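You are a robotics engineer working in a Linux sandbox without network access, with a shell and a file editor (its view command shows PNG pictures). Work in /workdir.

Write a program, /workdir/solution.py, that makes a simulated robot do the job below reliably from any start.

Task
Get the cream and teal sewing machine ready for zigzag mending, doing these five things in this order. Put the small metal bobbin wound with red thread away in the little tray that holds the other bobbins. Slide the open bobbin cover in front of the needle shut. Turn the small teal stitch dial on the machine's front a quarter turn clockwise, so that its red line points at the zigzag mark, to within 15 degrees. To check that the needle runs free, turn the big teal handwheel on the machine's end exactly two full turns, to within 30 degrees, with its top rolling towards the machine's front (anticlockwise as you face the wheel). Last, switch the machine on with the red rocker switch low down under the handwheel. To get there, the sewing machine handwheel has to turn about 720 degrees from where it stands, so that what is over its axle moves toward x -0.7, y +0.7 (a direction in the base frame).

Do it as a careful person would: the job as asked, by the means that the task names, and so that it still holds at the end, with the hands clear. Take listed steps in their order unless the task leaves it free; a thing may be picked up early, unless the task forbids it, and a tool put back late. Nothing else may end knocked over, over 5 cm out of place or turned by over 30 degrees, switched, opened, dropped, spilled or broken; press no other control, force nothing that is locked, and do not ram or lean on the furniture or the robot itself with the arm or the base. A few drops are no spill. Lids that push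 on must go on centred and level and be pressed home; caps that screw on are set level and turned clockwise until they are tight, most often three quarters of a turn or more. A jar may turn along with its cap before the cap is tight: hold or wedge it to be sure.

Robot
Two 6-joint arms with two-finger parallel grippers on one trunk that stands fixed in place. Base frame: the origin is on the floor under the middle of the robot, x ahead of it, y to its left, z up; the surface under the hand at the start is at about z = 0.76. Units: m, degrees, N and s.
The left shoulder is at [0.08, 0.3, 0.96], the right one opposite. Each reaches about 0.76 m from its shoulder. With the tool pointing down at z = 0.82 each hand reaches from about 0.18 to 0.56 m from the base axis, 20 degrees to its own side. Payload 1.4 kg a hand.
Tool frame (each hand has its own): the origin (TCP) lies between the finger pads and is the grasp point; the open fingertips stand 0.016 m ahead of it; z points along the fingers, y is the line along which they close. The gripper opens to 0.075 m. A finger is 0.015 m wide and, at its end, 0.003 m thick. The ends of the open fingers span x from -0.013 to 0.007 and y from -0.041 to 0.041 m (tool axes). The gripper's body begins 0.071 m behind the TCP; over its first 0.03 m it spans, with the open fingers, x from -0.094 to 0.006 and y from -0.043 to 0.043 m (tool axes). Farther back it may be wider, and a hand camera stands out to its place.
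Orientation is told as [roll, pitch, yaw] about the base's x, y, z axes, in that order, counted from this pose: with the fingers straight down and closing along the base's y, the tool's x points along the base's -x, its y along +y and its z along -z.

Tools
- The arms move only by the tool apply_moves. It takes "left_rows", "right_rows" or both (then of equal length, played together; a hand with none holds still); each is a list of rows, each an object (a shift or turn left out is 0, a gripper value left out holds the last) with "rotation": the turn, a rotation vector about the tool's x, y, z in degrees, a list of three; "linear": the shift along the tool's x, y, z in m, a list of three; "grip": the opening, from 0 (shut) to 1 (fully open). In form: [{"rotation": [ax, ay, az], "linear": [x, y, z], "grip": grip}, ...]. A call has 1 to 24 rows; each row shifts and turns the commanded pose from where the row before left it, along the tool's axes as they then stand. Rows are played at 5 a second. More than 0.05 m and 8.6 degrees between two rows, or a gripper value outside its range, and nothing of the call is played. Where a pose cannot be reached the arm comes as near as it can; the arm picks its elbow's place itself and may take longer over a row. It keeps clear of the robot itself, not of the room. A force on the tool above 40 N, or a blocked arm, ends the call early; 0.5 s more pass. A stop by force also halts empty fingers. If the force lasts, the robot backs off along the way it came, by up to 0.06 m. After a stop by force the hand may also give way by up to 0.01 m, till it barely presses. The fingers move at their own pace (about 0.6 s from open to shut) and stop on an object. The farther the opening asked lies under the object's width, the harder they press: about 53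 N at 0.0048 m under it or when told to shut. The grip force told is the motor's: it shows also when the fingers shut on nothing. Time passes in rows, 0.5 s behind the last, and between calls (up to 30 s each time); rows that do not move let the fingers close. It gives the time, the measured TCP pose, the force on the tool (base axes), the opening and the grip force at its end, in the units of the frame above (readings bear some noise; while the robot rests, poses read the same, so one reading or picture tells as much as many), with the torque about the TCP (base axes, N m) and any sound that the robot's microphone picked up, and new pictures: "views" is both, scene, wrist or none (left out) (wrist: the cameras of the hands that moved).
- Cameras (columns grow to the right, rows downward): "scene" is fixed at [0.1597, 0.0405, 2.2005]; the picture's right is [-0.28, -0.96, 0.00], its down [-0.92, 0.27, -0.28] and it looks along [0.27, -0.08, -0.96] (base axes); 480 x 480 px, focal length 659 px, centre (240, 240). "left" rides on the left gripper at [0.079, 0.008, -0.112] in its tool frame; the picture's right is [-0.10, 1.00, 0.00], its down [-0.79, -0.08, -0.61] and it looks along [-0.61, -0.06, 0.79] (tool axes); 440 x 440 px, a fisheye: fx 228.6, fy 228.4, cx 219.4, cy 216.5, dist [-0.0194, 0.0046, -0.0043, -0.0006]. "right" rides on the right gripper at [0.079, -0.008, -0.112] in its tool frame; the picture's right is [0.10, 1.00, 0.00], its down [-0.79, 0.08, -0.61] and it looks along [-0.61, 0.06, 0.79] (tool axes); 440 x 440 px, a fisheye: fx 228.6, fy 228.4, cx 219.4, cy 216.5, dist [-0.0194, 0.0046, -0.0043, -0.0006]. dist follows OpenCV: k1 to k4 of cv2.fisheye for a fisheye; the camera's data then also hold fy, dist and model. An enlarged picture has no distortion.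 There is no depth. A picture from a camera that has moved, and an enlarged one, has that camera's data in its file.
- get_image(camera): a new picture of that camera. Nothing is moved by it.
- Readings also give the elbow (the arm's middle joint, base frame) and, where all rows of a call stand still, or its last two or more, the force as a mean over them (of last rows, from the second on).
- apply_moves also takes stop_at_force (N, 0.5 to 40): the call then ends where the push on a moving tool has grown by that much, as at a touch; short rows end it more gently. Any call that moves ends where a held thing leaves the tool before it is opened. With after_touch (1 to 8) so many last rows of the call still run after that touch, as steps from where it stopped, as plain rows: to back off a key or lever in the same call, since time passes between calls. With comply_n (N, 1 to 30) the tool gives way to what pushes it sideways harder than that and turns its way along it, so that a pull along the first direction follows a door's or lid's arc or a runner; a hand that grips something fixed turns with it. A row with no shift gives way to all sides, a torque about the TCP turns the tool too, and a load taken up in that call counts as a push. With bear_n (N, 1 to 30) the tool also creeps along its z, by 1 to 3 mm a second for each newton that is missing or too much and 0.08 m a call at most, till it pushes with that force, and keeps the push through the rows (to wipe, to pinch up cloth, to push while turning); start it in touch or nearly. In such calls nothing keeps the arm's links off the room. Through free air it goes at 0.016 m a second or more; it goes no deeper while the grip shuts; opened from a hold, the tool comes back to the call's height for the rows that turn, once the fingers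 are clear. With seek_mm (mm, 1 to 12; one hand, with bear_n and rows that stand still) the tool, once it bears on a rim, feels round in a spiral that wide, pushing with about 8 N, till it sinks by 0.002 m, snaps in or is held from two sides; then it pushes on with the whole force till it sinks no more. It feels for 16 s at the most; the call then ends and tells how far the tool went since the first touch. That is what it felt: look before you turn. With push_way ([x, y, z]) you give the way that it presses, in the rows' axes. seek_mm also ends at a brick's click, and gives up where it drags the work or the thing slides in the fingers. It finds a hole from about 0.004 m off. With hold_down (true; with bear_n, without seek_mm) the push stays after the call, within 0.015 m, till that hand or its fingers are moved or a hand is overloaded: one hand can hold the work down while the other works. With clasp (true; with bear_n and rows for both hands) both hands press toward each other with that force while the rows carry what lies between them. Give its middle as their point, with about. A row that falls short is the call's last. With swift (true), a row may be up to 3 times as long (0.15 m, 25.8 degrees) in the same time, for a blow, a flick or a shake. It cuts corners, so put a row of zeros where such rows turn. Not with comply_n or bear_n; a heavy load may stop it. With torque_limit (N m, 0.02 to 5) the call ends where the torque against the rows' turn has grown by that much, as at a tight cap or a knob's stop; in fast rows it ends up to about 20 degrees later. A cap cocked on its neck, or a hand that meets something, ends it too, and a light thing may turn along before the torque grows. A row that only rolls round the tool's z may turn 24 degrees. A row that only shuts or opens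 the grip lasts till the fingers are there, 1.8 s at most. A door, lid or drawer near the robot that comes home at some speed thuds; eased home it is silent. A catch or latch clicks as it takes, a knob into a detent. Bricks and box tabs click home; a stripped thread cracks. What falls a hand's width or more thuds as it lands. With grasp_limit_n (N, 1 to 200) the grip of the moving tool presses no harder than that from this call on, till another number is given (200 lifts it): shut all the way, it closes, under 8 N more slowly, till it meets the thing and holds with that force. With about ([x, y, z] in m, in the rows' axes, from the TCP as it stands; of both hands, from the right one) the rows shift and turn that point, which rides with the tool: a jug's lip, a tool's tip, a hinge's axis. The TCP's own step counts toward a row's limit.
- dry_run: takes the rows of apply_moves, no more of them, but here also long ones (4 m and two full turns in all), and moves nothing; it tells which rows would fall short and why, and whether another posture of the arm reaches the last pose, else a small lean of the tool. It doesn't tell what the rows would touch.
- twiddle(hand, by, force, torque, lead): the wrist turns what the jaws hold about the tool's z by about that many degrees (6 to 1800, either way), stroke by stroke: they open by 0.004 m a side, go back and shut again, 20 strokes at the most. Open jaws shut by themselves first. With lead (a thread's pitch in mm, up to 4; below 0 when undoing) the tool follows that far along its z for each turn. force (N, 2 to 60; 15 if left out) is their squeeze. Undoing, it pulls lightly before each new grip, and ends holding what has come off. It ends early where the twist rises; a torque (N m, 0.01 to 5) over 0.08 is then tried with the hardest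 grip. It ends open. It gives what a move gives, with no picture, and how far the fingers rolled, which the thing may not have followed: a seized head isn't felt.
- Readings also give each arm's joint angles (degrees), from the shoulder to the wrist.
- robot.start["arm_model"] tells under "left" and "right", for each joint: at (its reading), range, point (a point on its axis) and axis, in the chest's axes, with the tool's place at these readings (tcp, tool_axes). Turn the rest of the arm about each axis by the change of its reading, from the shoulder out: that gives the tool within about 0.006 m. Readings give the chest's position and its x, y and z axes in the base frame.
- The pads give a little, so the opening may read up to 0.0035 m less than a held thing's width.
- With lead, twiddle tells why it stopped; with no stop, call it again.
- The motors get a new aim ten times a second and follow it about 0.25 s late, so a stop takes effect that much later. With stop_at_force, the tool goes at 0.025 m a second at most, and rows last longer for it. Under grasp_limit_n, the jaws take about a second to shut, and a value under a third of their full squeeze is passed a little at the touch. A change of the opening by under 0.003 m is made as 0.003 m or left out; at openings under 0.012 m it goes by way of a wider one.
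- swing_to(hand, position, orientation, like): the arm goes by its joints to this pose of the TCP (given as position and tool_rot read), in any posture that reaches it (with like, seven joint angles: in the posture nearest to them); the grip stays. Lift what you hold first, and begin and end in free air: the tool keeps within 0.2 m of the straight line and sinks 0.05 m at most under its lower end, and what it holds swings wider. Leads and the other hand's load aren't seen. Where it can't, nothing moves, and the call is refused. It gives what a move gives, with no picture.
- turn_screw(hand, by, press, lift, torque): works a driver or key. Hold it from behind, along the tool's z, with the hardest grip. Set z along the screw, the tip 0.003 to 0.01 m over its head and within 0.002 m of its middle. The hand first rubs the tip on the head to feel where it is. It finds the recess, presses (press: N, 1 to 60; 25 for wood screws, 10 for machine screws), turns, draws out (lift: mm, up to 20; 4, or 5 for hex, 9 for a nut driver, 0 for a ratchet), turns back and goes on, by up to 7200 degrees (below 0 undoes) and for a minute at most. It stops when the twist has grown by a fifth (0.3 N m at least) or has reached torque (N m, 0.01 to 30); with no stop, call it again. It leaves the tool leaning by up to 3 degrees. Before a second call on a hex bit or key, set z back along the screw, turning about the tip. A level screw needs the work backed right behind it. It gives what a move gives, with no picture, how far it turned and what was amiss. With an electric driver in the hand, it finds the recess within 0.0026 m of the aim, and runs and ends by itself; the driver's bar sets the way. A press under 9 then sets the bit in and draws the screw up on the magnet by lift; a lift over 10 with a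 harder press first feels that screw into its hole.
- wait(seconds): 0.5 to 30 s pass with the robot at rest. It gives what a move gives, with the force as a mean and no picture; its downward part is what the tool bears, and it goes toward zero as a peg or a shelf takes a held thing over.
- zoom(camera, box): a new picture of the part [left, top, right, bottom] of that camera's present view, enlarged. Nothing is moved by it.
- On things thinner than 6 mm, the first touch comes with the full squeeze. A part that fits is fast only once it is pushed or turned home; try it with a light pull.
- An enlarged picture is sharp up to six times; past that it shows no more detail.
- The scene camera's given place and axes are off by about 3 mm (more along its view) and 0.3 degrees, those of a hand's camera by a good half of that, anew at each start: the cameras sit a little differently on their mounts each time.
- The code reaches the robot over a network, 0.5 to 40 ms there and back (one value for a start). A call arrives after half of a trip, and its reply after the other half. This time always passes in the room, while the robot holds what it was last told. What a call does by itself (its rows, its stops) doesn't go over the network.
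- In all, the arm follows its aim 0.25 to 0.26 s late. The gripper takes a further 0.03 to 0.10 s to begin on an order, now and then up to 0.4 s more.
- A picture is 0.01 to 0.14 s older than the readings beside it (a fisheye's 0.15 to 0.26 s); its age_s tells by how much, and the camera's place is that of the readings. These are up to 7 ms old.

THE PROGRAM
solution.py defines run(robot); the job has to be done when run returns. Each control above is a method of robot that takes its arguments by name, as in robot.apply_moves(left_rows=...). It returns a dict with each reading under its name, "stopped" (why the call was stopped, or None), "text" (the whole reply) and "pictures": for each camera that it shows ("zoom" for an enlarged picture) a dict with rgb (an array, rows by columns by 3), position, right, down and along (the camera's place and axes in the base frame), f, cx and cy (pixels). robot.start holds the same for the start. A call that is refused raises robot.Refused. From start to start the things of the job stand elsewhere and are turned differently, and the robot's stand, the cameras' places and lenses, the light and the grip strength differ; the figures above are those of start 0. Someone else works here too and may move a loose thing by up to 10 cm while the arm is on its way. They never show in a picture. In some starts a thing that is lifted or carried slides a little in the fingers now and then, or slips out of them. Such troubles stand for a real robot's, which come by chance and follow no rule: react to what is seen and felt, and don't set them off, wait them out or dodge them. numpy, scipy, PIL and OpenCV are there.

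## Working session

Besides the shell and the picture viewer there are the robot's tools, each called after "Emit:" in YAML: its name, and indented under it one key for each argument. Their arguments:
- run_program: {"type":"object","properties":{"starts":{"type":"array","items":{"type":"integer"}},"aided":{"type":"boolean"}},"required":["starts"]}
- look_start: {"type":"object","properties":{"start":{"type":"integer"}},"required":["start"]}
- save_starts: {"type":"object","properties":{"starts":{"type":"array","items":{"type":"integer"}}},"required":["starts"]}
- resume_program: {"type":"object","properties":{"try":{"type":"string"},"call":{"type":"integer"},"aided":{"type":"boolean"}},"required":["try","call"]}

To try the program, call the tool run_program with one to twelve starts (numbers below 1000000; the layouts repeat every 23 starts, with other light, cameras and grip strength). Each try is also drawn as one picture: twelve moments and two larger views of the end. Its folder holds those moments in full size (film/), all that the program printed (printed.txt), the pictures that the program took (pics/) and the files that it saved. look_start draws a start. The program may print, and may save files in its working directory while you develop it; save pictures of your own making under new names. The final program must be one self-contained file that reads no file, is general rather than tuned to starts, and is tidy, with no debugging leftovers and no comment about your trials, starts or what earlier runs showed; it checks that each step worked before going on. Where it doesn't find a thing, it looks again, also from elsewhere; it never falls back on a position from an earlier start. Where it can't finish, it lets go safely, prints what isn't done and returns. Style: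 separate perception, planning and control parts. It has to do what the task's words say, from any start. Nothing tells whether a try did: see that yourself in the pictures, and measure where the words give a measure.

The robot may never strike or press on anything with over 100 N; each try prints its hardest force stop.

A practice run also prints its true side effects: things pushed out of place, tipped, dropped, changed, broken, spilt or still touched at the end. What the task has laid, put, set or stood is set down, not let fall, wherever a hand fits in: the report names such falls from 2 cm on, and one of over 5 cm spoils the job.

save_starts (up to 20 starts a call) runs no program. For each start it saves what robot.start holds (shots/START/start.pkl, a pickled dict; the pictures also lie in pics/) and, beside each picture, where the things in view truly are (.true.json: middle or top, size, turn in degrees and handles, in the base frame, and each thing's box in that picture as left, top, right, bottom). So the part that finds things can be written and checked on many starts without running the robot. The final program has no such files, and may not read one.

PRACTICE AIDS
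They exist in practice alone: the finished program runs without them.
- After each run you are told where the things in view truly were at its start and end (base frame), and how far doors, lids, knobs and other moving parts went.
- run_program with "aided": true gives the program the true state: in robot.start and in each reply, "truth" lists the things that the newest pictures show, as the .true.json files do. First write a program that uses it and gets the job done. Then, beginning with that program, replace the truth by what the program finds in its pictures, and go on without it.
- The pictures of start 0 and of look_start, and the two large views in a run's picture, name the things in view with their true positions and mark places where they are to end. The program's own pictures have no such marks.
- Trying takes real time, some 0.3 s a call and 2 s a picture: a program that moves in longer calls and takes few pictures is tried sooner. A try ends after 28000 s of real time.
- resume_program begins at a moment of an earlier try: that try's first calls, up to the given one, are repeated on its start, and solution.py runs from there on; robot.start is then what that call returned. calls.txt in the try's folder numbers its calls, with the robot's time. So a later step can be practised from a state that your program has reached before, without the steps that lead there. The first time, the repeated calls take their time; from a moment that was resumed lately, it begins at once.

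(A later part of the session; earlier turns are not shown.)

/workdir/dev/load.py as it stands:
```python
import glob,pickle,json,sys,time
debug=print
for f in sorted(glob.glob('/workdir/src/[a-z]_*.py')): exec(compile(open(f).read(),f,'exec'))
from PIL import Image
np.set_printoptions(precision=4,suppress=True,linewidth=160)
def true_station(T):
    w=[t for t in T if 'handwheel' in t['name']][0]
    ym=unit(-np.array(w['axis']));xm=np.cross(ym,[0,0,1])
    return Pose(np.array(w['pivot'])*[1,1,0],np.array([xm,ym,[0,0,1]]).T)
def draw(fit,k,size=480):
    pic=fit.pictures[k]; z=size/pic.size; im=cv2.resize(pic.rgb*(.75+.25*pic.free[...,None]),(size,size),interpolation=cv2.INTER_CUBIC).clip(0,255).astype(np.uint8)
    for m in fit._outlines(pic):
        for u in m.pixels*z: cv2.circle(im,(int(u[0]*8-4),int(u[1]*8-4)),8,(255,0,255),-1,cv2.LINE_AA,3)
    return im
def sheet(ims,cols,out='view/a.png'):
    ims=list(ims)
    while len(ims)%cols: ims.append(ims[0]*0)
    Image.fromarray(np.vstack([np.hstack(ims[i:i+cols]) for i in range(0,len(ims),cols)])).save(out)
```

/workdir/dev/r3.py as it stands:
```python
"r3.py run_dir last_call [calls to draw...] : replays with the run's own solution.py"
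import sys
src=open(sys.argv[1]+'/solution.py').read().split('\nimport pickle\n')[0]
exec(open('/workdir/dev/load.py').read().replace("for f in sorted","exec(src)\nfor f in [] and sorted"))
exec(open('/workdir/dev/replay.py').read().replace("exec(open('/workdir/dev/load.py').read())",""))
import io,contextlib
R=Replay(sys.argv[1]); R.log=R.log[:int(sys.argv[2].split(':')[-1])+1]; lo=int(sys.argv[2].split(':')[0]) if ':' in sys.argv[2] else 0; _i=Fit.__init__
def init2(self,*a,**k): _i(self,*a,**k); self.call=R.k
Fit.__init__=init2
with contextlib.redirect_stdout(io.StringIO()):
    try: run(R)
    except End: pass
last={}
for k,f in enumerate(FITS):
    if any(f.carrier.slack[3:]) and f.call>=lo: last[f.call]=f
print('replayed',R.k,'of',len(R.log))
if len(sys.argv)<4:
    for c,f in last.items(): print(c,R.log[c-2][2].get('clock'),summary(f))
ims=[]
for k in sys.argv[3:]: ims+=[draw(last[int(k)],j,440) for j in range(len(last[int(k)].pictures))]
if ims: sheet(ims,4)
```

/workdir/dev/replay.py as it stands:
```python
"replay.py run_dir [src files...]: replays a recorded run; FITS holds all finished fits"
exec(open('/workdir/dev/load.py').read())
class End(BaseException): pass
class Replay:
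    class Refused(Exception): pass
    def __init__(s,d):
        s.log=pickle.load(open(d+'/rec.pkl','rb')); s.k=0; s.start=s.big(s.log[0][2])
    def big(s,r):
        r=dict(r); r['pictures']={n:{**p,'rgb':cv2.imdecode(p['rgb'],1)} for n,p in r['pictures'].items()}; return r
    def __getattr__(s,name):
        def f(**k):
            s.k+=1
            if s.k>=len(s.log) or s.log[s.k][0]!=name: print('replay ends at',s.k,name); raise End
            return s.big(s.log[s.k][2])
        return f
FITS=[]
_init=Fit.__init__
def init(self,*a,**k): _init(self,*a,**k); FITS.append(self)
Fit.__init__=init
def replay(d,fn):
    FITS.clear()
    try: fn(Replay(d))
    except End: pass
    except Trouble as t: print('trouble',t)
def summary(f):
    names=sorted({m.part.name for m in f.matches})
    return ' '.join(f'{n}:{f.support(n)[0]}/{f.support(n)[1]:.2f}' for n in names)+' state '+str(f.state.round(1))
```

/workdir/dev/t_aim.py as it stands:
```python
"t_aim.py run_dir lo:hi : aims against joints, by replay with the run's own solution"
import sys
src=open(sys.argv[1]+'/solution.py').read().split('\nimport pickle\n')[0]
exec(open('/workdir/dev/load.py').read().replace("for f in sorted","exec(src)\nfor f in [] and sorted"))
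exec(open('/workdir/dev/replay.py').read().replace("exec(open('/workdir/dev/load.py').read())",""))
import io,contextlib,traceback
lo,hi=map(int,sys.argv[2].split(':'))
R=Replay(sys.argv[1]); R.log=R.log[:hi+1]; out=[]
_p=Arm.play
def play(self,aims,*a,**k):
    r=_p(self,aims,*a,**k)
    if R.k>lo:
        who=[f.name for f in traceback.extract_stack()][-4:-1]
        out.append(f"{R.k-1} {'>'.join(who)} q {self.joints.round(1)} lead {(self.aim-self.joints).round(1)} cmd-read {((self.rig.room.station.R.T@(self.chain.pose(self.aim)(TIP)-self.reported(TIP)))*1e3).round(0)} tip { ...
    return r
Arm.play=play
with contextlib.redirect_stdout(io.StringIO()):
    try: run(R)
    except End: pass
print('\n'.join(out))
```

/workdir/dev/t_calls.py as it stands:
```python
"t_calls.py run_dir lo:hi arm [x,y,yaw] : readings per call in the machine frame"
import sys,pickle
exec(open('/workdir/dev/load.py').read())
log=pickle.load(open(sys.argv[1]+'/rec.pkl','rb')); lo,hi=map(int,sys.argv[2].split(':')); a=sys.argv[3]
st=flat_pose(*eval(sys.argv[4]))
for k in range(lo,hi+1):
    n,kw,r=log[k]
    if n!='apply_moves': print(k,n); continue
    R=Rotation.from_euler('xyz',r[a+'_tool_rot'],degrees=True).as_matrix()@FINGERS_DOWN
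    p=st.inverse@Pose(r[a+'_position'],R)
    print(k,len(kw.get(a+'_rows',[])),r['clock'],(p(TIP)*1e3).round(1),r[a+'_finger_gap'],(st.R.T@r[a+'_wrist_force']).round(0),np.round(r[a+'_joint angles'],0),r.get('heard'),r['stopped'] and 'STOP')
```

Emit:
run_program:
  starts: [69,72,84,58,53]

```text
start 69: the program ran to its end; ended at 658 s after 456 calls; force stops 0; side effects: none; picture: runs/019_start69/film.png
truly, at the start (base frame, m): bobbin middle [0.569, 0.117, 0.766], turned 166.0 degrees; bobbin tray top [0.665, 0.212, 0.763], turned 135.0 degrees; sewing machine bobbin cover middle [0.73, 0.104, 0.837], slid to 0.042 (shut 0.0, open 0.042); sewing machine stitch dial middle [0.563, -0.129, 0.96], turned to 0.0 degrees (shut 0.0, open 180.0); sewing machine handwheel middle [0.572, -0.234, 1.0], turned to -0.0 degrees (shut 0.0, open 360.0); sewing machine power switch middle [0.563, -0.215, 0.805], turned to -7.0 degrees (shut -7.0, open 7.0); pin cushion middle [0.349, -0.29, 0.78]; folded top middle [0.507, -0.411, 0.836], turned -129.0 degrees; folded shirt middle [0.502, -0.414, 0.813], turned -128.0 degrees; folded jeans middle [0.502, -0.409, 0.78], turned -130.0 degrees; thread spool middle [0.327, -0.143, 0.786], turned 135.0 degrees; thread spool middle [0.277, -0.164, 0.786], turned 135.0 degrees; thread spool middle [0.348, -0.093, 0.786], turned 135.0 degrees; bobbin middle [0.614, 0.234, 0.77], turned 45.0 degrees; bobbin middle [0.643, 0.262, 0.77], turned 45.0 degrees; sewing desk right top drawer middle [0.413, -0.173, 0.623], slid to 0.0 (shut 0.0, open 0.343)
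truly, at the end (base frame, m): bobbin middle [0.646, 0.219, 0.77], turned 164.0 degrees; bobbin tray top [0.665, 0.212, 0.763], turned 135.0 degrees; sewing machine bobbin cover middle [0.76, 0.074, 0.837], slid to 0.0 (shut 0.0, open 0.042); sewing machine stitch dial middle [0.563, -0.129, 0.96], turned to 90.0 degrees (shut 0.0, open 180.0); sewing machine handwheel middle [0.572, -0.234, 1.0], turned to 721.7 degrees (shut 0.0, open 360.0); sewing machine power switch middle [0.563, -0.215, 0.805], turned to 7.0 degrees (shut -7.0, open 7.0); pin cushion middle [0.349, -0.29, 0.78]; folded top middle [0.507, -0.411, 0.836], turned -129.0 degrees; folded shirt middle [0.502, -0.414, 0.813], turned -128.0 degrees; folded jeans middle [0.502, -0.409, 0.78], turned -130.0 degrees; thread spool middle [0.277, -0.164, 0.786], turned 135.0 degrees; thread spool middle [0.327, -0.143, 0.786], turned 135.0 degrees; thread spool middle [0.348, -0.093, 0.786], turned 135.0 degrees; sewing machine plug middle [0.685, -0.43, 0.89], turned -135.0 degrees
truly, parts that move: sewing machine bobbin cover slides from 0 (shut) to 42 (open) mm: 42 at the start, -0 to 42 on the way, 0 at the end; sewing machine stitch dial turns from 0 (shut) to 180 (open) degrees: 0 at the start, 0 to 90.5 on the way, 90 at the end; sewing machine handwheel turns from 0 (shut) to 360 (open) degrees: -0 at the start, -0 to 721.7 on the way, 721.7 at the end; sewing machine power switch turns from -7 (shut) to 7 (open) degrees: -7 at the start, -7 to 7 on the way, 7 at the end; sewing desk right top drawer slides from 0 (shut) to 343 (open) mm: 0 at the start, 0 to 0 on the way, 0 at the end; sewing machine speed slider slides from 0 (shut) to 50 (open) mm: 0 at the start, 0 to 0 on the way, 0 at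 the end; sewing machine start button slides from 0 (shut) to 2 (open) mm: -0 at the start, -0 to -0 on the way, -0 at the end; sewing machine needle bar slides from 0 (shut) to 11 (open) mm: 0 at the start, 0 to 0.6 on the way, 0.6 at the end
All done.

start 72: the program ran to its end; ended at 679 s after 486 calls; force stops 0; side effects: none; picture: runs/019_start72/film.png
truly, at the start (base frame, m): bobbin middle [0.694, 0.218, 0.766], turned -83.0 degrees; bobbin tray top [0.735, 0.283, 0.763], turned 135.0 degrees; sewing machine bobbin cover middle [0.801, 0.175, 0.837], slid to 0.042 (shut 0.0, open 0.042); sewing machine stitch dial middle [0.634, -0.059, 0.96], turned to 0.0 degrees (shut 0.0, open 180.0); sewing machine handwheel middle [0.642, -0.164, 1.0], turned to -0.0 degrees (shut 0.0, open 360.0); sewing machine power switch middle [0.633, -0.145, 0.805], turned to -7.0 degrees (shut -7.0, open 7.0); pin cushion middle [0.42, -0.219, 0.78]; folded top middle [0.578, -0.34, 0.836], turned -129.0 degrees; folded shirt middle [0.573, -0.343, 0.813], turned -128.0 degrees; folded jeans middle [0.573, -0.338, 0.78], turned -130.0 degrees; thread spool middle [0.348, -0.093, 0.786], turned 135.0 degrees; thread spool middle [0.397, -0.072, 0.786], turned 135.0 degrees; thread spool middle [0.419, -0.023, 0.786], turned 135.0 degrees; bobbin middle [0.685, 0.305, 0.77], turned 45.0 degrees; bobbin middle [0.713, 0.333, 0.77], turned 45.0 degrees; sewing desk right top drawer middle [0.484, -0.102, 0.623], slid to 0.0 (shut 0.0, open 0.343)
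truly, at the end (base frame, m): bobbin middle [0.707, 0.29, 0.77], turned -84.0 degrees; bobbin tray top [0.735, 0.287, 0.763], turned 134.0 degrees; sewing machine bobbin cover middle [0.831, 0.145, 0.837], slid to 0.0 (shut 0.0, open 0.042); sewing machine stitch dial middle [0.634, -0.059, 0.96], turned to 90.0 degrees (shut 0.0, open 180.0); sewing machine handwheel middle [0.642, -0.164, 1.0], turned to 719.9 degrees (shut 0.0, open 360.0); sewing machine power switch middle [0.633, -0.145, 0.805], turned to 7.0 degrees (shut -7.0, open 7.0); pin cushion middle [0.42, -0.219, 0.78]; folded top middle [0.578, -0.34, 0.836], turned -129.0 degrees; folded shirt middle [0.573, -0.343, 0.813], turned -128.0 degrees; folded jeans middle [0.573, -0.338, 0.78], turned -130.0 degrees; thread spool middle [0.348, -0.093, 0.786], turned 135.0 degrees; thread spool middle [0.397, -0.072, 0.786], turned 135.0 degrees
truly, parts that move: sewing machine bobbin cover slides from 0 (shut) to 42 (open) mm: 42 at the start, -0 to 42 on the way, 0 at the end; sewing machine stitch dial turns from 0 (shut) to 180 (open) degrees: 0 at the start, 0 to 90.5 on the way, 90 at the end; sewing machine handwheel turns from 0 (shut) to 360 (open) degrees: -0 at the start, -0 to 719.9 on the way, 719.9 at the end; sewing machine power switch turns from -7 (shut) to 7 (open) degrees: -7 at the start, -7 to 7 on the way, 7 at the end; sewing desk right top drawer slides from 0 (shut) to 343 (open) mm: 0 at the start, 0 to 0 on the way, 0 at the end; sewing machine speed slider slides from 0 (shut) to 50 (open) mm: 0 at the start, 0 to 0 on the way, 0 at the end; sewing machine start button slides from 0 (shut) to 2 (open) mm: -0 at the start, -0 to -0 on the way, -0 at the end; sewing machine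 needle bar slides from 0 (shut) to 11 (open) mm: 0 at the start, 0 to 0.6 on the way, 0.6 at the end
STOP 473 stopped in row 10 (right hand): the arm was blocked (hand on something outside); the commanded pose is now the measured one
All done.

start 84: the program ran to its end; ended at 649 s after 464 calls; force stops 0; side effects: none; picture: runs/019_start84/film.png
truly, at the start (base frame, m): bobbin middle [0.676, 0.192, 0.766], turned 83.0 degrees; bobbin tray top [0.735, 0.283, 0.763], turned 135.0 degrees; sewing machine bobbin cover middle [0.801, 0.175, 0.837], slid to 0.042 (shut 0.0, open 0.042); sewing machine stitch dial middle [0.634, -0.059, 0.96], turned to 0.0 degrees (shut 0.0, open 180.0); sewing machine handwheel middle [0.642, -0.164, 1.0], turned to -0.0 degrees (shut 0.0, open 360.0); sewing machine power switch middle [0.633, -0.145, 0.805], turned to -7.0 degrees (shut -7.0, open 7.0); pin cushion middle [0.42, -0.219, 0.78]; folded top middle [0.578, -0.34, 0.836], turned -129.0 degrees; folded shirt middle [0.573, -0.343, 0.813], turned -128.0 degrees; folded jeans middle [0.573, -0.338, 0.78], turned -130.0 degrees; thread spool middle [0.348, -0.093, 0.786], turned 135.0 degrees; thread spool middle [0.397, -0.072, 0.786], turned 135.0 degrees; thread spool middle [0.419, -0.023, 0.786], turned 135.0 degrees; bobbin middle [0.685, 0.305, 0.77], turned 45.0 degrees; bobbin middle [0.713, 0.333, 0.77], turned 45.0 degrees; sewing desk right top drawer middle [0.484, -0.102, 0.623], slid to 0.0 (shut 0.0, open 0.343)
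truly, at the end (base frame, m): bobbin middle [0.716, 0.287, 0.77], turned 83.0 degrees; bobbin tray top [0.735, 0.283, 0.763], turned 135.0 degrees; sewing machine bobbin cover middle [0.831, 0.145, 0.837], slid to 0.0 (shut 0.0, open 0.042); sewing machine stitch dial middle [0.634, -0.059, 0.96], turned to 90.0 degrees (shut 0.0, open 180.0); sewing machine handwheel middle [0.642, -0.164, 1.0], turned to 719.5 degrees (shut 0.0, open 360.0); sewing machine power switch middle [0.633, -0.145, 0.805], turned to 7.0 degrees (shut -7.0, open 7.0); pin cushion middle [0.42, -0.219, 0.78]; folded top middle [0.578, -0.34, 0.836], turned -129.0 degrees; folded shirt middle [0.573, -0.343, 0.813], turned -128.0 degrees; folded jeans middle [0.573, -0.338, 0.78], turned -130.0 degrees; thread spool middle [0.348, -0.093, 0.786], turned 135.0 degrees; thread spool middle [0.397, -0.072, 0.786], turned 135.0 degrees
truly, parts that move: sewing machine bobbin cover slides from 0 (shut) to 42 (open) mm: 42 at the start, -0 to 42 on the way, 0 at the end; sewing machine stitch dial turns from 0 (shut) to 180 (open) degrees: 0 at the start, 0 to 91.1 on the way, 90 at the end; sewing machine handwheel turns from 0 (shut) to 360 (open) degrees: -0 at the start, -0 to 719.5 on the way, 719.5 at the end; sewing machine power switch turns from -7 (shut) to 7 (open) degrees: -7 at the start, -7 to 7 on the way, 7 at the end; sewing desk right top drawer slides from 0 (shut) to 343 (open) mm: 0 at the start, 0 to 0 on the way, 0 at the end; sewing machine speed slider slides from 0 (shut) to 50 (open) mm: 0 at the start, 0 to 0 on the way, 0 at the end; sewing machine start button slides from 0 (shut) to 2 (open) mm: -0 at the start, -0 to -0 on the way, -0 at the end; sewing machine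 needle bar slides from 0 (shut) to 11 (open) mm: 0 at the start, 0 to 0.6 on the way, 0.6 at the end
All done.

start 58: the program ran to its end; ended at 1052 s after 783 calls; force stops 3, the hardest at 40 N; side effects: none; picture: runs/019_start58/film.png
truly, at the start (base frame, m): bobbin middle [0.53, 0.213, 0.766], turned -133.0 degrees; bobbin tray top [0.52, 0.32, 0.763], turned 180.0 degrees; sewing machine bobbin cover middle [0.643, 0.29, 0.837], slid to 0.042 (shut 0.0, open 0.042); sewing machine stitch dial middle [0.69, 0.007, 0.96], turned to 0.0 degrees (shut 0.0, open 180.0); sewing machine handwheel middle [0.77, -0.062, 1.0], turned to -0.0 degrees (shut 0.0, open 360.0); sewing machine power switch middle [0.75, -0.054, 0.805], turned to -7.0 degrees (shut -7.0, open 7.0); bobbin middle [0.469, 0.3, 0.77], turned 90.0 degrees; bobbin middle [0.469, 0.34, 0.77], turned 90.0 degrees; bobbin middle [0.503, 0.34, 0.77], turned 90.0 degrees; thread spool middle [0.512, -0.22, 0.786], turned -180.0 degrees; bobbin tray middle [0.52, 0.32, 0.766], turned 180.0 degrees; bobbin middle [0.537, 0.3, 0.77], turned 90.0 degrees; bobbin middle [0.537, 0.34, 0.77], turned 90.0 degrees; bobbin middle [0.571, 0.3, 0.77], turned 90.0 degrees; bobbin middle [0.571, 0.34, 0.77], turned 90.0 degrees; thread spool middle [0.532, -0.17, 0.786], turned -180.0 degrees
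truly, at the end (base frame, m): bobbin middle [0.504, 0.307, 0.77], turned -131.0 degrees; bobbin tray top [0.52, 0.32, 0.763], turned 180.0 degrees; sewing machine bobbin cover middle [0.685, 0.29, 0.837], slid to 0.0 (shut 0.0, open 0.042); sewing machine stitch dial middle [0.69, 0.007, 0.96], turned to 90.0 degrees (shut 0.0, open 180.0); sewing machine handwheel middle [0.77, -0.062, 1.0], turned to 723.4 degrees (shut 0.0, open 360.0); sewing machine power switch middle [0.75, -0.054, 0.805], turned to 7.0 degrees (shut -7.0, open 7.0); bobbin middle [0.469, 0.34, 0.77], turned 90.0 degrees; bobbin middle [0.469, 0.3, 0.77], turned 90.0 degrees; bobbin middle [0.503, 0.34, 0.77], turned 90.0 degrees; bobbin tray middle [0.52, 0.32, 0.766], turned 180.0 degrees; bobbin middle [0.537, 0.34, 0.77], turned 90.0 degrees; thread spool middle [0.512, -0.22, 0.786], turned -180.0 degrees; bobbin middle [0.537, 0.3, 0.77], turned 90.0 degrees; bobbin middle [0.571, 0.34, 0.77], turned 90.0 degrees; bobbin middle [0.571, 0.3, 0.77], turned 90.0 degrees; thread spool middle [0.532, -0.17, 0.786], turned -180.0 degrees
truly, parts that move: sewing machine bobbin cover slides from 0 (shut) to 42 (open) mm: 42 at the start, -0 to 42 on the way, 0 at the end; sewing machine stitch dial turns from 0 (shut) to 180 (open) degrees: 0 at the start, 0 to 90 on the way, 90 at the end; sewing machine handwheel turns from 0 (shut) to 360 (open) degrees: -0 at the start, -0.2 to 723.4 on the way, 723.4 at the end; sewing machine power switch turns from -7 (shut) to 7 (open) degrees: -7 at the start, -7 to 7 on the way, 7 at the end; sewing machine start button slides from 0 (shut) to 2 (open) mm: -0 at the start, -0 to -0 on the way, -0 at the end; sewing machine speed slider slides from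 0 (shut) to 50 (open) mm: 0 at the start, 0 to 0 on the way, 0 at the end; sewing machine needle bar slides from 0 (shut) to 11 (open) mm: 0 at the start, 0 to 0.7 on the way, 0.7 at the end; sewing machine presser foot slides from 0 (shut) to 12 (open) mm: 12 at the start, 11.9 to 12 on the way, 11.9 at the end
STOP 129 stopped in row 4 (left hand): the force on the tool passed its limit at 40 N (the readings are from after the stop); the commanded pose is now the measured one
STOP 711 stopped in row 4 (right hand): the force on the tool passed its limit at 40 N (the readings are from after the stop); the commanded pose is now the measured one
Trying to switch the machine on: the right hand met something.
STOP 712 stopped in row 5 (right hand): the force on the tool passed its limit at 40 N (the readings are from after the stop); the commanded pose is now the measured one
All done.

start 53: the program ran to its end; ended at 629 s after 477 calls; force stops 0; side effects: none; picture: runs/019_start53/film.png
truly, at the start (base frame, m): bobbin middle [0.419, 0.303, 0.766], turned 108.0 degrees; bobbin tray top [0.42, 0.42, 0.763], turned 180.0 degrees; sewing machine bobbin cover middle [0.543, 0.39, 0.837], slid to 0.042 (shut 0.0, open 0.042); sewing machine stitch dial middle [0.59, 0.107, 0.96], turned to 0.0 degrees (shut 0.0, open 180.0); sewing machine handwheel middle [0.67, 0.038, 1.0], turned to -0.0 degrees (shut 0.0, open 360.0); sewing machine power switch middle [0.65, 0.046, 0.805], turned to -7.0 degrees (shut -7.0, open 7.0); bobbin middle [0.369, 0.4, 0.77], turned 90.0 degrees; bobbin middle [0.437, 0.4, 0.77], turned 90.0 degrees; bobbin middle [0.471, 0.4, 0.77], turned 90.0 degrees; bobbin tray middle [0.42, 0.42, 0.766], turned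 180.0 degrees; bobbin middle [0.403, 0.44, 0.77], turned 90.0 degrees; bobbin middle [0.369, 0.44, 0.77], turned 90.0 degrees; bobbin middle [0.437, 0.44, 0.77], turned 90.0 degrees; bobbin middle [0.471, 0.44, 0.77], turned 90.0 degrees; thread spool middle [0.412, -0.12, 0.786], turned -180.0 degrees; pin cushion middle [0.552, -0.158, 0.78]
truly, at the end (base frame, m): bobbin middle [0.409, 0.41, 0.77], turned 111.0 degrees; bobbin tray top [0.42, 0.42, 0.763], turned 180.0 degrees; sewing machine bobbin cover middle [0.585, 0.39, 0.837], slid to 0.0 (shut 0.0, open 0.042); sewing machine stitch dial middle [0.59, 0.107, 0.96], turned to 90.0 degrees (shut 0.0, open 180.0); sewing machine handwheel middle [0.67, 0.038, 1.0], turned to 721.3 degrees (shut 0.0, open 360.0); sewing machine power switch middle [0.65, 0.046, 0.805], turned to 7.0 degrees (shut -7.0, open 7.0); bobbin middle [0.369, 0.4, 0.77], turned 90.0 degrees; bobbin middle [0.369, 0.44, 0.77], turned 90.0 degrees; bobbin middle [0.403, 0.44, 0.77], turned 90.0 degrees; bobbin tray middle [0.42, 0.42, 0.766], turned 180.0 degrees; bobbin middle [0.44, 0.4, 0.77], turned 90.0 degrees; bobbin middle [0.437, 0.44, 0.77], turned 90.0 degrees; bobbin middle [0.471, 0.4, 0.77], turned 90.0 degrees; bobbin middle [0.471, 0.44, 0.77], turned 90.0 degrees; sewing machine start button middle [0.612, 0.388, 0.95], slid to -0.0 (shut 0.0, open 0.002); sewing machine speed slider middle [0.61, 0.282, 1.011], slid to 0.0 (shut 0.0, open 0.05)
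truly, parts that move: sewing machine bobbin cover slides from 0 (shut) to 42 (open) mm: 42 at the start, -0 to 42 on the way, 0 at the end; sewing machine stitch dial turns from 0 (shut) to 180 (open) degrees: 0 at the start, 0 to 92.1 on the way, 90 at the end; sewing machine handwheel turns from 0 (shut) to 360 (open) degrees: -0 at the start, -0 to 721.3 on the way, 721.3 at the end; sewing machine power switch turns from -7 (shut) to 7 (open) degrees: -7 at the start, -7 to 7 on the way, 7 at the end; sewing machine speed slider slides from 0 (shut) to 50 (open) mm: 0 at the start, 0 to 0 on the way, 0 at the end; sewing machine start button slides from 0 (shut) to 2 (open) mm: -0 at the start, -0 to -0 on the way, -0 at the end; sewing machine needle bar slides from 0 (shut) to 11 (open) mm: 0 at the start, 0 to 0.6 on the way, 0.6 at the end; sewing machine presser foot slides from 0 (shut) to 12 (open) mm: 12 at the start, 11.9 to 12 on the way, 11.9 at the end
All done.
```

```bash
cd /workdir && for s in 69 72 53; do echo == $s; sed -n '1,/done put/p' runs/019_start$s/log.txt | cut -c1-150 | awk '/ C /{printf "%s", substr($0,9); next}{print}'; done; echo; echo == 58; grep -v " V " runs/019_start58/log.txt | awk '$1>=105 && $1<=131 || $1>=690' | cut -c1-130; echo == 72;  grep -v " V " runs/019_start72/log.txt | awk '$1>=455' | cut -c1-130
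```

```text
== 69
   8   V ['head', 'dial'] False (22, np.float64(0.19642857142857142)) 1.0 [-0.5 -1.4 -0.4 -0.1  1.5 -2.3]
  13   V ['head', 'dial'] True (191, np.float64(0.8197424892703863)) 1.0 [-0.2 -0.9  1.4  1.1 -1.   0.1]
  17   V () True (33, np.float64(0.8918918918918919)) 0.52 [ 0.8  0.9 -0.2 -0.   0.7 -0.5]
  17  bobbin [-253.2  233.6  763.2] [ 2.6 -4.3 13.6] [ 3.8 -2.3 -0.6]
  21   V ['tray'] True (121, np.float64(0.983739837398374)) 0.49 [-0.2  0.2 -0.8  0.4 -0.1 -0.  -0.2 -0.3  0. ]
  21  spot [-19.3 -11.4   0. ] 17.9 [-250.5  369.4    0. ]
  30   V () True (84, np.float64(0.7924528301886793)) 1.0 [-0.  -0.1  0.2 -0.2 -0.1 -0.  -1.   0.6 -0.2]
  30  bobbin [-254.2  234.2  761.6] [ 1.2 -4.4 11.3] [ 3.8 -2.9 -0.7]
  37   V () True (58, np.float64(0.8285714285714286)) 0.29 [-0.6  0.6 -0.1  0.  -0.1 -0.1 -1.8  1.  -0.8]
  37  bobbin [-255.1  235.9  760.4] [-0.6 -2.8 11. ] [ 3.8 -2.9 -0.8]
  46  gap 0.0195 [-1.5  1.2 -1.8]
 [-2.6 -2.4 -1.1] 76.0 [-0.6  1.  -1.2] 74.0 [0.6 0.8 1.4] 72.0 [-0.9  0.3 -0.2] 70.0 [ 0.6 -1.2  1.1] 68.0 [-0.7 -0.7 -1.4] 66.0 [0.  0.3 0.3] 63.0 [-0.4  1.1  0.4] 60.0 [ 1.7 -0.5  0.4] 57.0 [-0.6  1.5  1.5] 54.0 [-0.  -0.2  0.6] 51.0  63   V ['tray'] True (108, np.float64(0.8120300751879699)) 0.55 [ 0.3 -0.5 -0.1  0.4  0.4 -0.1 -0.   0.2 -0.6]
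  63  over [ 1.5 -3.2 33. ] 0.0195
  73  down [1.9 0.4 1.4] 0.0195
  80   V () True (101, np.float64(0.8782608695652174)) 1.0 [ 0.   0.5  0.2 -0.1 -0.2  0. ]
  80  bobbin [-271.   362.6  766.2] [ 1.2 -1.  12.6] [ 4.2 -2.8 -0.9]
  80 done put the red bobbin in the tray 112.6
== 72
   8   V ['head', 'dial'] True (133, np.float64(0.7869822485207101)) 1.0 [-0.4  1.8 -0.5 -2.3  0.5  0.2]
  13   V () True (26, np.float64(0.896551724137931)) 1.0 [ 0.9  0.5 -0.1  0.6  0.6  0.8]
  13  bobbin [-222.2  307.2  762.6] [ 5.1 22.4 -5.5] [-6.1  3.8  3.8]
  17   V ['tray'] True (133, np.float64(0.9172413793103448)) 0.68 [-1.7 -1.3 -1.4  0.3 -2.2 -0.  -3.2 -3.2  1.4]
  17  spot [-17.4 -14.1   0. ] 18.3 [-249.7  373.6    0. ]
  27   V () True (118, np.float64(0.7108433734939759)) 1.0 [ 0.7 -0.3  0.3  0.2 -0.2 -0.1  0.6 -0.6 -0. ]
  27  bobbin [-233.5  295.2  760.9] [  0.3  11.2 -11.9] [-4.9 -2.3  3.2]
  35   V () True (121, np.float64(0.7245508982035929)) 0.35 [ 0.2 -0.2  0.5  0.   0.  -0.   0.6 -0.2  0.4]
  35  bobbin [-234.1  295.6  761.1] [  0.8  10.4 -10. ] [-4.9 -2.2  3.2]
  47   V () True (44, np.float64(0.4536082474226804)) 0.28 [-0.   0.8 -0.2 -0.2  0.4  0.   0.1 -0.6 -1.2]
  47  bobbin [-230.9  301.3  759. ] [  0.7  12.7 -10.7] [-5.1 -1.8  3.2]
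  55   V () False (41, np.float64(0.43617021276595747)) 0.22 [ 0.   0.1  0.  -0.2 -0.2 -0.3  0.3 -0.6 -1.5]
  55  bobbin [-231.1  301.5  759.2] [  0.7  12.7 -10.7] [-5.1 -1.8  3.2]
  64  gap 0.0197 [-1.8 -1.4 -1. ]
 [ 0.2 -2.   0.1] 56.0 [ 0.1 -0.   0.8] 57.0 [-1.3 -0.8  1.3] 57.0 [ 4.   2.  13.7] 55.0 [0.2 2.  3.3] 55.0 [-1.3 -1.3 -4. ] 55.0  75   V ['tray'] True (121, np.float64(0.6612021857923497)) 0.29 [-0.3 -0.5  0.4  0.3 -0.5 -0.7 -2.  -0.1 -0.4]
  75  over [ 1.1 -2.5 30.1] 0.0197
  84  down [ 0.5  1.  -1.3] 0.0197
  91   V () True (85, np.float64(0.8854166666666666)) 1.0 [-1.   0.3 -0.4 -0.2  0.3  0.7]
  91  bobbin [-277.1  357.   764.9] [-10.6  13.8 -13.5] [-5.5 -1.3  5. ]
  91 done put the red bobbin in the tray 122.9
== 53
   7   V ['head', 'dial'] True (181, np.float64(0.8116591928251121)) 1.0 [ 0.7  0.2 -1.8  0.5  1.3 -0.6]
  11   V () True (31, np.float64(0.9117647058823529)) 0.76 [-0.6 -0.1  1.7 -0.6 -0.1  0.1]
  11  bobbin [-252.3  251.3  761.9] [ 2.   2.  -5.2] [-0.1  4.5 -1.7]
  15   V ['tray'] True (111, np.float64(0.9910714285714286)) 0.43 [ 0.6 -1.3  0.7 -1.4 -0.4 -0.5  0.6  0.3 -0.4]
  15  spot [-14.8 -11.8   0. ] 18.2 [-248.9  369.2    0. ]
  24   V () True (60, np.float64(0.9230769230769231)) 0.86 [-0.1  0.6 -0.   0.7  0.3  0.1 -0.8 -0.5  0.5]
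  24  bobbin [-251.6  250.8  759.7] [ 3.5  1.4 -2.5] [-0.   4.7 -2. ]
  37   V () True (46, np.float64(0.9387755102040817)) 0.33 [-0.  -0.1 -0.5 -0.4  0.2 -0.3 -0.6 -0.5  0.2]
  37  bobbin [-251.1  251.2  760.6] [ 3.4  1.  -4.1] [-0.5  5.  -2.3]
  42   V () True (49, np.float64(0.9245283018867925)) 0.22 [ 0.  -0.1  0.3  0.2 -0.1  0.2 -0.6 -0.7  0.3]
  42  bobbin [-251.1  250.7  760.4] [ 3.5  0.8 -3.5] [-0.3  4.9 -2.1]
  52  gap 0.0186 [ 1.4 -0.2  1.9]
 [ 3.5 -1.2  2.7] 112.0 [-0.9 -0.   0.8] 113.0 [-0.1  0.7 -0.4] 114.0 [-0.5 -0.1 -1.7] 114.0 [-0.1  0.2  0.2] 115.0 [0.2 0.8 0.5] 115.0 [ 0.4 -0.8  0.4] 115.0 [-1.3 -0.4  0.6] 115.0 [-0.4  0.   0.9] 114.0  65   V ['tray'] True (87, np.float64(0.8529411764705882)) 0.42 [-0.3 -1.4 -0.4 -0.7 -0.7  0.1 -1.2  0.3  0.3]
  65  over [ 0.5 -6.5 32.2] 0.0186
 [ 2.6 -1.1  1.7] 113.0  69   V ['tray'] True (88, np.float64(0.8461538461538461)) 0.22 [ 0.1 -0.1 -0.1 -0.3 -0.2 -0.  -0.2  0.1  0.2]
  69  over [ 3.  -1.6 34.5] 0.0186
  76  down [ 0.2  0.1 -1.2] 0.0186
  82   V () True (29, np.float64(0.8055555555555556)) 0.83 [ 0.2  0.7 -0.2  0.3  0.4 -0. ]
  82  bobbin [-261.7  360.   766. ] [ 4.4  0.2 -7.5] [-0.8  4.8 -2.1]
  82 done put the red bobbin in the tray 102.0

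== 58
 105   R [-6.1  0.5 -1.3] [ 0.1  1.  -1.   0.   0.2 -0.1]
 106   N 0.0 [-4.8  0.3 -1. ]
 107   N 0.5 [-2.1 -0.  -1.2]
 108   N 0.1 [-0.1 -0.2 -1.2]
 109   N 0.0 [ 0.6  0.2 -1.2]
 110   N 0.8 [ 5.   0.2 -1.1]
 111   N 0.8 [ 8.1  0.5 -0.8]
 112   N 1.0 [12.3  0.2 -0.9]
 113   N 1.0 [16.8  0.1 -1. ]
 114   N 0.8 [21.2  0.1 -0.9]
 115   N 0.7 [24.5  0.1 -1.2]
 116   N 0.9 [27.6 -0.  -0.9]
 117   N 1.2 [31.2  0.  -0.7]
 118   N 1.4 [33.4 -0.1 -0.8]
 119   N 1.3 [34.1 -0.3 -0.8]
 120 HEARD 120 thud
 120   N 2.1 [35.7 -0.2 -0.7]
 121   N 2.7 [36.  -0.1 -0.6]
 122   N 4.2 [36.2 -0.  -0.5]
 123   N 6.0 [36.5 -0.2 -0.1]
 124   N 8.1 [36.7 -0.2  0.2]
 125   N 10.6 [36.8 -0.2  0.3]
 126   N 13.3 [37.  -0.1  0.6]
 127   N 16.5 [37.3  0.1  1. ]
 128   N 20.2 [37.5  0.1  1.6]
 129 STOP 129 stopped in row 4 (left hand): the force on the tool passed its limit at 40 N (the readings are from after the stop);
 129   N 24.5 [33.8 -0.5 -5.9]
 695 count 723.4 22.3 925.6
 695 done turn the handwheel twice round 925.6
 711 STOP 711 stopped in row 4 (right hand): the force on the tool passed its limit at 40 N (the readings are from after the stop)
 711 Trying to switch the machine on: the right hand met something.
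 712 STOP 712 stopped in row 5 (right hand): the force on the tool passed its limit at 40 N (the readings are from after the stop)
 721 display [0.0015 0.0026 0.0038] 1.0
 753   R [ -0.  -15.2  -1.1] [ 0.2  1.2 -0.2  0.5  0.2  0.3]
 754   R [  1.5 -13.9   1.6] [0.3 0.7 1.  0.  0.4 0.5]
 755   R [-1.9 -9.2 -8.6] [ 0.2  0.1  1.  -0.4  0.4  0.6]
 756   R [ 1.6 -6.2  7.1] [ 0.2  0.3  1.6 -0.9  0.3  0.6]
 757   R [-0.2 -2.9 -0.7] [ 0.3  0.5  1.1 -0.4  0.2  0.6]
 758   N 0.0 [ 0.6 -0.6  1.3]
 759   N 0.0 [ 1.1 -0.2  1.4]
 760   N 1.0 [1.8 0.9 0.8]
 761   N 1.7 [2.8 1.8 1.2]
 762   N 2.7 [3.5 2.8 0. ]
 763   N 3.8 [ 2.9  3.9 -0.7]
 764   N 4.8 [ 3.5  4.8 -1.7]
 765   N 6.2 [ 2.9  6.1 -1.8]
 766   N 7.3 [ 3.8  7.1 -1.8]
 767   N 8.9 [ 4.2  8.9 -2.1]
 768   N 9.8 [ 4.1  9.9 -2.1]
 769 HEARD 769 click
 769   N 11.5 [ 2.8 13.  -1. ]
 781 display [0.4442 0.5376 0.5905] 1.0
 781 done switch the machine on 1045.6
 783 All done.
== 72
 456   R [ -0.1 -14.3  -0.8] [0.3 0.4 0.2 0.  0.2 0.3]
 457   R [ 0.4 -9.2 -0.2] [ 0.2  0.1  0.6 -0.2 -0.   0.3]
 458   R [-0.9 -8.4 -0.8] [ 0.1  0.1  0.4  0.  -0.2  0.4]
 459   R [-0.1 -5.2  0.7] [ 0.1  0.1  0.3  0.3 -0.3  0.5]
 460   R [ 0.7 -2.6  0.9] [ 0.1  0.2  0.3  0.6 -0.2  0.5]
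 461   N 0.0 [-0.4 -1.7 -1.1]
 462   N 0.7 [-0.9 -0.6 -1.8]
 463   N 1.4 [-1.1 -0.3 -2.2]
 464   N 2.7 [-1.3  0.5 -3. ]
 465   N 4.0 [-1.6  0.8 -3.8]
 466   N 5.8 [-2.2  1.5 -4.3]
 467   N 7.7 [-2.6  1.9 -5.1]
 468   N 10.1 [-3.   2.6 -4.3]
 469   N 12.8 [-3.3  3.7 -4.2]
 470   N 15.4 [-3.6  3.8 -3.6]
 471   N 18.9 [-4.2  4.8 -2.9]
 472   N 23.0 [-4.8  5.6 -2.4]
 473 STOP 473 stopped in row 10 (right hand): the arm was blocked (hand on something outside); the commanded pose is now the measu
 473 HEARD 473 click
 473   N 27.6 [ -5.7  -2.2 -10.1]
 484 display [0.3127 0.3929 0.4352] 1.0
 484 done switch the machine on 671.4
 486 All done.
```

```bash
cd /workdir && sed -i "s/self.rig.room.station.R.T/self.model.station.R.T/" dev/t_aim.py && sed -i "s/if n!='apply_moves': print(k,n); continue/if n!='apply_moves': continue/" dev/t_calls.py && python dev/t_calls.py runs/019_start58 696:757 right "(0.77,-0.05,0)" | cut -c1-140; grep " V " runs/019_start58/log.txt | awk '$1>=696' | cut -c1-130; python dev/t_aim.py runs/019_start58 705:713
```

```text
696 24 932.4 [-26.  -70.2 905.4] 0.0 [3. 0. 1.] [ 5. 67.  0. 45. -2. 49. -6.] None None
697 5 933.9 [-38.1 -56.9 862.6] 0.0 [-7. -2. -0.] [ 7. 69.  0. 47.  2. 57. 10.] None None
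701 3 936.6 [-23.1 -51.3 865.1] 0.0 [-17.  -3.   1.] [ 7. 76.  0. 35.  4. 55. 13.] None None
702 4 937.9 [-19.6 -51.1 869.8] 0.0 [-11.  -1.   1.] [ 7. 77.  0. 32.  5. 55. 13.] None None
703 5 939.5 [-27.1 -49.7 854. ] 0.0 [10.  2. -2.] [ 7. 77.  0. 33.  6. 55. 13.] None None
704 4 940.8 [-18.7 -51.4 872.7] 0.0 [ 5.  0. -0.] [ 7. 77.  0. 32.  5. 55. 13.] None None
705 4 942.1 [-23.6 -50.9 860.2] 0.0 [16.  2. -2.] [ 7. 77.  0. 34.  5. 55. 13.] None None
709 3 944.8 [-16.4 -51.2 872.5] 0.0 [-16.  -1.   2.] [ 7. 78.  0. 29.  6. 55. 14.] None None
710 4 946.1 [-17.3 -51.2 864.1] 0.0 [-12.  -2.   1.] [ 7. 80.  0. 28.  7. 55. 13.] None None
711 4 947.2 [-25.7 -51.7 832.9] 0.0 [11.  2. -4.] [ 7. 82.  0. 28.  8. 55. 13.] None STOP
712 5 949.1 [-18.5 -52.  859.3] 0.0 [11.  2. -1.] [ 7. 80.  0. 28.  7. 55. 13.] None STOP
713 24 955.7 [-143.4   33.8 1067.4] 0.0 [5. 4. 2.] [ 30.  29.   0.  80.  -5. 106.  10.] None None
714 13 958.9 [-124.2   54.   946.1] 0.0 [-3. -3.  1.] [ 36.  46.   0.  85. -32. 125.   7.] None None
718 11 963.1 [-120.    27.8  938.7] 0.0 [ 4.  2. -1.] [ 25.  42.   0.  98. -44.  99.  46.] None None
722 24 970.0 [-23.8 -51.8 890.7] 0.0 [-9. -2.  2.] [ 8. 67.  0. 48. -4. 60. 16.] None None
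726 4 972.9 [-19.3 -55.6 879.1] 0.0 [-12.  -1.   1.] [ 8. 71.  0. 43. -1. 60. 15.] None None
727 4 974.2 [-20.6 -54.3 875.4] 0.0 [2. 1. 1.] [ 8. 71.  0. 42.  0. 60. 15.] None None
728 4 975.5 [-22.  -54.5 868.2] 0.0 [3. 0. 1.] [ 8. 72.  0. 42.  0. 60. 15.] None None
729 4 976.9 [-21.7 -53.7 869.6] 0.0 [ 8.  1. -2.] [ 8. 71.  0. 43. -0. 60. 15.] None None
730 4 978.2 [-19.9 -54.6 877.8] 0.0 [-4.  1. -2.] [ 8. 71.  0. 42.  0. 60. 15.] None None
734 2 980.7 [-15.9 -52.5 887.1] 0.0 [-11.  -1.   1.] [ 8. 72.  0. 39.  1. 60. 15.] None None
735 4 982.1 [-23.  -54.1 860.8] 0.0 [-17.  -2.   2.] [ 8. 72.  0. 41.  2. 60. 15.] None None
736 4 983.5 [-15.6 -51.5 882.4] 0.0 [16.  2. -1.] [ 8. 72.  0. 39.  1. 60. 15.] None None
737 4 984.8 [-21.8 -55.1 868. ] 0.0 [-5. -1. -1.] [ 8. 72.  0. 41.  2. 60. 16.] None None
738 4 986.1 [-15.3 -52.6 891.6] 0.0 [-7. -1. -1.] [ 8. 72.  0. 39.  2. 60. 15.] None None
739 7 988.0 [-20.6 -36.6 849.4] 0.0 [-9. -2.  2.] [ 9. 74.  0. 42. -3. 62. 16.] None None
740 4 989.3 [-16.2 -35.1 841.9] 0.0 [-11.  -2.   1.] [10. 77.  0. 38. -3. 62. 16.] None None
741 5 990.8 [-21.6 -35.2 837.6] 0.0 [11.  2. -2.] [10. 76.  0. 40. -2. 62. 16.] None None
742 4 992.1 [-20.1 -37.9 840.2] 0.0 [ 8.  1. -3.] [ 9. 76.  0. 41. -3. 62. 16.] None None
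743 4 993.5 [-17.8 -35.8 847.4] 0.0 [ 6.  0. -1.] [10. 76.  0. 40. -3. 62. 16.] None None
747 2 996.0 [-16.7 -33.3 848.1] 0.0 [-14.  -2.   0.] [10. 77.  0. 37. -1. 62. 16.] None None
748 4 997.3 [-16.5 -31.8 847.3] 0.0 [ 2. -0.  2.] [10. 77.  0. 37. -1. 62. 17.] None None
749 4 998.6 [-18.2 -33.4 838.3] 0.0 [2. 1. 0.] [10. 77.  0. 38. -2. 62. 16.] None None
750 4 999.9 [-21.2 -33.  833.4] 0.0 [12.  2. -2.] [10. 77.  0. 39. -2. 62. 16.] None None
751 4 1001.2 [-14.8 -31.4 855.9] 0.0 [10.  2. -1.] [10. 76.  0. 37. -2. 62. 16.] None None
752 2 1002.2 [-18.4 -30.4 845.8] 0.0 [-11.  -2.   1.] [10. 77.  0. 38. -1. 62. 16.] None None
753 4 1003.5 [-18.7 -26.  840. ] 0.0 [-9. -2.  2.] [10. 78.  0. 37. -1. 62. 16.] None None
754 4 1004.9 [-17.2 -24.7 842.8] 0.0 [-11.  -3.   1.] [10. 78.  0. 35. -0. 62. 16.] None None
755 4 1006.2 [-20.6 -20.1 832.5] 0.0 [ 4. -0. -0.] [11. 79.  0. 36. -0. 63. 17.] None None
756 4 1007.5 [-17.1 -17.1 848.2] 0.0 [-9. -3.  1.] [11. 78.  0. 34.  0. 63. 17.] None None
757 4 1008.8 [-18.9 -13.8 840.4] 0.0 [-14.  -4.   3.] [12. 79.  0. 35. -1. 64. 17.] None None
 700   V ['switch'] True (179, np.float64(0.685823754789272)) 1.0 [-1.5 -0.6 -0.1 -0.8  0.2 -0.1]
 708   V ['switch'] True (163, np.float64(0.6059479553903345)) 0.36 [-1.6  0.2 -0.4 -0.4  0.6  0.1]
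 717   V ['dial'] False (195, np.float64(0.7926829268292683)) 1.0 [ 0.9 -0.3 -0.1 -0.2 -0.7  0. ]
 721   V ['dial'] True (176, np.float64(0.8110599078341014)) 1.0 [ 1.1 -0.  -0.5  0.  -0.4  0. ]
 725   V ['switch'] True (192, np.float64(0.7164179104477612)) 0.83 [-0.6  0.4  0.5  0.3  0.1 -0.1]
 733   V ['switch'] True (188, np.float64(0.7175572519083969)) 0.27 [-0.6 -0.4 -0.5  0.1  0.   0. ]
 746   V ['switch'] True (181, np.float64(0.7098039215686275)) 0.26 [-0.5 -1.1  0.1 -0.1 -0.1 -0.1]
 777   V ['dial'] False (195, np.float64(0.7707509881422925)) 0.98 [ 0.5 -0.3  0.2 -0.5 -0.4  0.1]
 781   V ['dial'] True (182, np.float64(0.8161434977578476)) 0.92 [ 0.7 -0.1 -0.3 -0.3 -0.1  0.1]
708 glide>trace>follow q [ 6.9 78.5 28.7  6.  54.6 13.5] lead [-0.1  1.6 -1.7  1.1 -0.2 -0.1] cmd-read [-0. -1. -9.] tip [-19. -49. 853.]
709 glide>settle>ease q [ 6.9 79.5 27.9  6.7 54.6 13.2] lead [-0.1  1.5 -2.1  1.1 -0.2 -0.2] cmd-read [ 1. -1. -5.] tip [-20. -49. 845.]
710 glide>settle>ease q [ 7.  81.5 28.2  8.3 54.6 13.3] lead [0. 0. 0. 0. 0. 0.] cmd-read [-0.  0.  1.] tip [-28. -50. 814.]
711 let_go>trace>follow q [ 6.9 79.7 28.1  7.  54.7 13.1] lead [0. 0. 0. 0. 0. 0.] cmd-read [0. 0. 0.] tip [-21. -50. 840.]
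```

```bash
cd /workdir && python dev/t_aim.py runs/019_start72 33:66; python dev/r3.py runs/019_start72 0:92 35 47 55 75 | tail -1
```

```text
35 glide>trace>follow q [ 12.6  60.5  56.4  18.9 110.9  13.8] lead [-0.2  0.6 -0.  -0.2 -0.3 -0.2] cmd-read [-2.  2. -5.] tip [-233.  297.  814.]
36 glide>settle>ease q [ 12.6  60.4  56.3  19.  110.8  13.8] lead [-0.3  0.7 -0.7  0.4 -0.3 -0.2] cmd-read [-1.  2. -3.] tip [-233.  298.  815.]
37 glide>settle>ease q [ 12.5  60.4  55.5  19.4 110.8  13.7] lead [-0.3  0.7 -0.3  0.1 -0.3 -0.1] cmd-read [-2.  2. -6.] tip [-231.  300.  820.]
38 glide>settle>ease q [ 12.4  60.8  55.8  19.4 110.6  14. ] lead [-0.2  0.4  0.4 -0.6 -0.1  0. ] cmd-read [-2.  1. -6.] tip [-234.  299.  813.]
39 glide>settle>ease q [ 12.6  60.8  56.5  18.8 110.7  13.9] lead [ 0.  -0.7 -0.1 -0.3  0.2 -0.3] cmd-read [2. 2. 9.] tip [-233.  297.  811.]
40 glide>trace>follow q [ 12.5  63.5  58.5  13.8 110.7  13.8] lead [-0.1  0.8  0.5 -1.   0.3 -0.2] cmd-read [-3.  1. -9.] tip [-233.  299.  780.]
41 glide>settle>ease q [ 12.5  63.7  58.6  12.7 111.1  13.8] lead [-0.1  0.8  0.5 -0.4 -0.  -0.2] cmd-read [ -4.  -1. -10.] tip [-231.  301.  780.]
42 glide>settle>ease q [ 12.5  63.8  59.1  13.3 111.   13.9] lead [-0.1  0.7  0.   0.2 -0.3 -0.3] cmd-read [-3. -1. -8.] tip [-235.  298.  774.]
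43 glide>settle>ease q [ 12.5  63.7  58.5  13.3 110.8  13.7] lead [-0.1 -0.4 -0.2 -0.4 -0.3 -0.1] cmd-read [3. 2. 8.] tip [-232.  300.  779.]
47 glide>trace>follow q [ 12.4  64.2  56.8  13.1 110.8  13.7] lead [-0.2  1.2 -0.4 -0.2 -0.4 -0.1] cmd-read [ -1.   1. -10.] tip [-226.  306.  785.]
48 glide>settle>ease q [ 12.4  65.1  57.1  13.4 110.3  13.7] lead [-0.2  1.   0.1  0.2 -0.1 -0.1] cmd-read [ -5.  -1. -12.] tip [-230.  303.  773.]
49 glide>settle>ease q [ 12.4  64.9  57.1  13.3 110.6  13.9] lead [-0.2 -0.5 -0.5 -0.3  0.1 -0.3] cmd-read [ 3.  5. 10.] tip [-230.  304.  774.]
50 glide>settle>ease q [ 12.4  64.9  56.8  12.8 110.6  13.8] lead [-0.2 -0.6 -0.4  0.2  0.1 -0.3] cmd-read [1. 4. 9.] tip [-227.  306.  778.]
51 glide>settle>ease q [ 12.4  64.9  57.   13.7 110.6  13.6] lead [-0.2 -0.6  0.2 -0.1  0.1 -0.2] cmd-read [-1.  3.  6.] tip [-230.  304.  775.]
55 glide>trace>follow q [ 12.3  64.9  57.1  13.  110.6  13.6] lead [-0.1 -0.7  0.3 -0.1  0.  -0.2] cmd-read [-1.  2.  6.] tip [-229.  305.  776.]
56 glide>settle>ease q [ 12.3  64.9  57.   13.3 110.6  13.8] lead [-0.1 -0.8 -0.4  0.3  0.   0.1] cmd-read [ 1.  3. 11.] tip [-229.  305.  776.]
57 glide>settle>ease q [ 12.4  64.9  56.9  13.4 110.6  13.7] lead [-0.2 -1.  -0.3  0.2  0.  -0.2] cmd-read [ 1.  4. 12.] tip [-229.  305.  776.]
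58 glide>trace>follow q [ 12.3  65.5  57.8  11.4 110.6  13.7] lead [-0.1  1.1  0.  -0.2  0.1 -0.2] cmd-read [ -4.   0. -11.] tip [-229.  305.  768.]
59 glide>settle>ease q [ 12.4  66.   57.8  11.7 110.6  13.6] lead [-0.2  1.1 -0.7  0.2  0.1 -0.1] cmd-read [-2.  1. -8.] tip [-231.  304.  763.]
60 glide>settle>ease q [ 12.3  66.6  56.6  11.5 110.6  13.8] lead [-0.1  0.5  0.  -0.2  0.1  0.1] cmd-read [-2.  1. -5.] tip [-227.  307.  765.]
61 glide>settle>ease q [ 12.3  66.4  57.   11.4 110.6  13.7] lead [-0.1 -0.8  0.7  0.5  0.1 -0.2] cmd-read [-4.  0.  3.] tip [-228.  306.  765.]
62 glide>settle>ease q [ 12.3  65.9  57.9  11.1 110.6  13.7] lead [-0.1 -0.7  0.2  1.   0.1 -0.2] cmd-read [-3.  0.  4.] tip [-229.  305.  764.]
63 do>pick>grip q [ 12.4  65.7  58.   11.5 110.8  13.6] lead [-0.2 -0.5  0.1  0.6 -0.1 -0.1] cmd-read [-2.  2.  4.] tip [-231.  304.  764.]
64 glide>trace>follow q [ 12.4  62.9  56.1  17.2 110.7  13.6] lead [-0.1 -1.3 -0.3  0.1 -0.1 -0. ] cmd-read [ 3.  3. 15.] tip [-233.  303.  795.]
65 glide>settle>ease q [ 12.4  62.   56.2  16.8 110.8  13.6] lead [-0.1 -1.1  0.3 -0.2 -0.2 -0. ] cmd-read [ 2.  2. 11.] tip [-231.  304.  803.]
replayed 93 of 93
```

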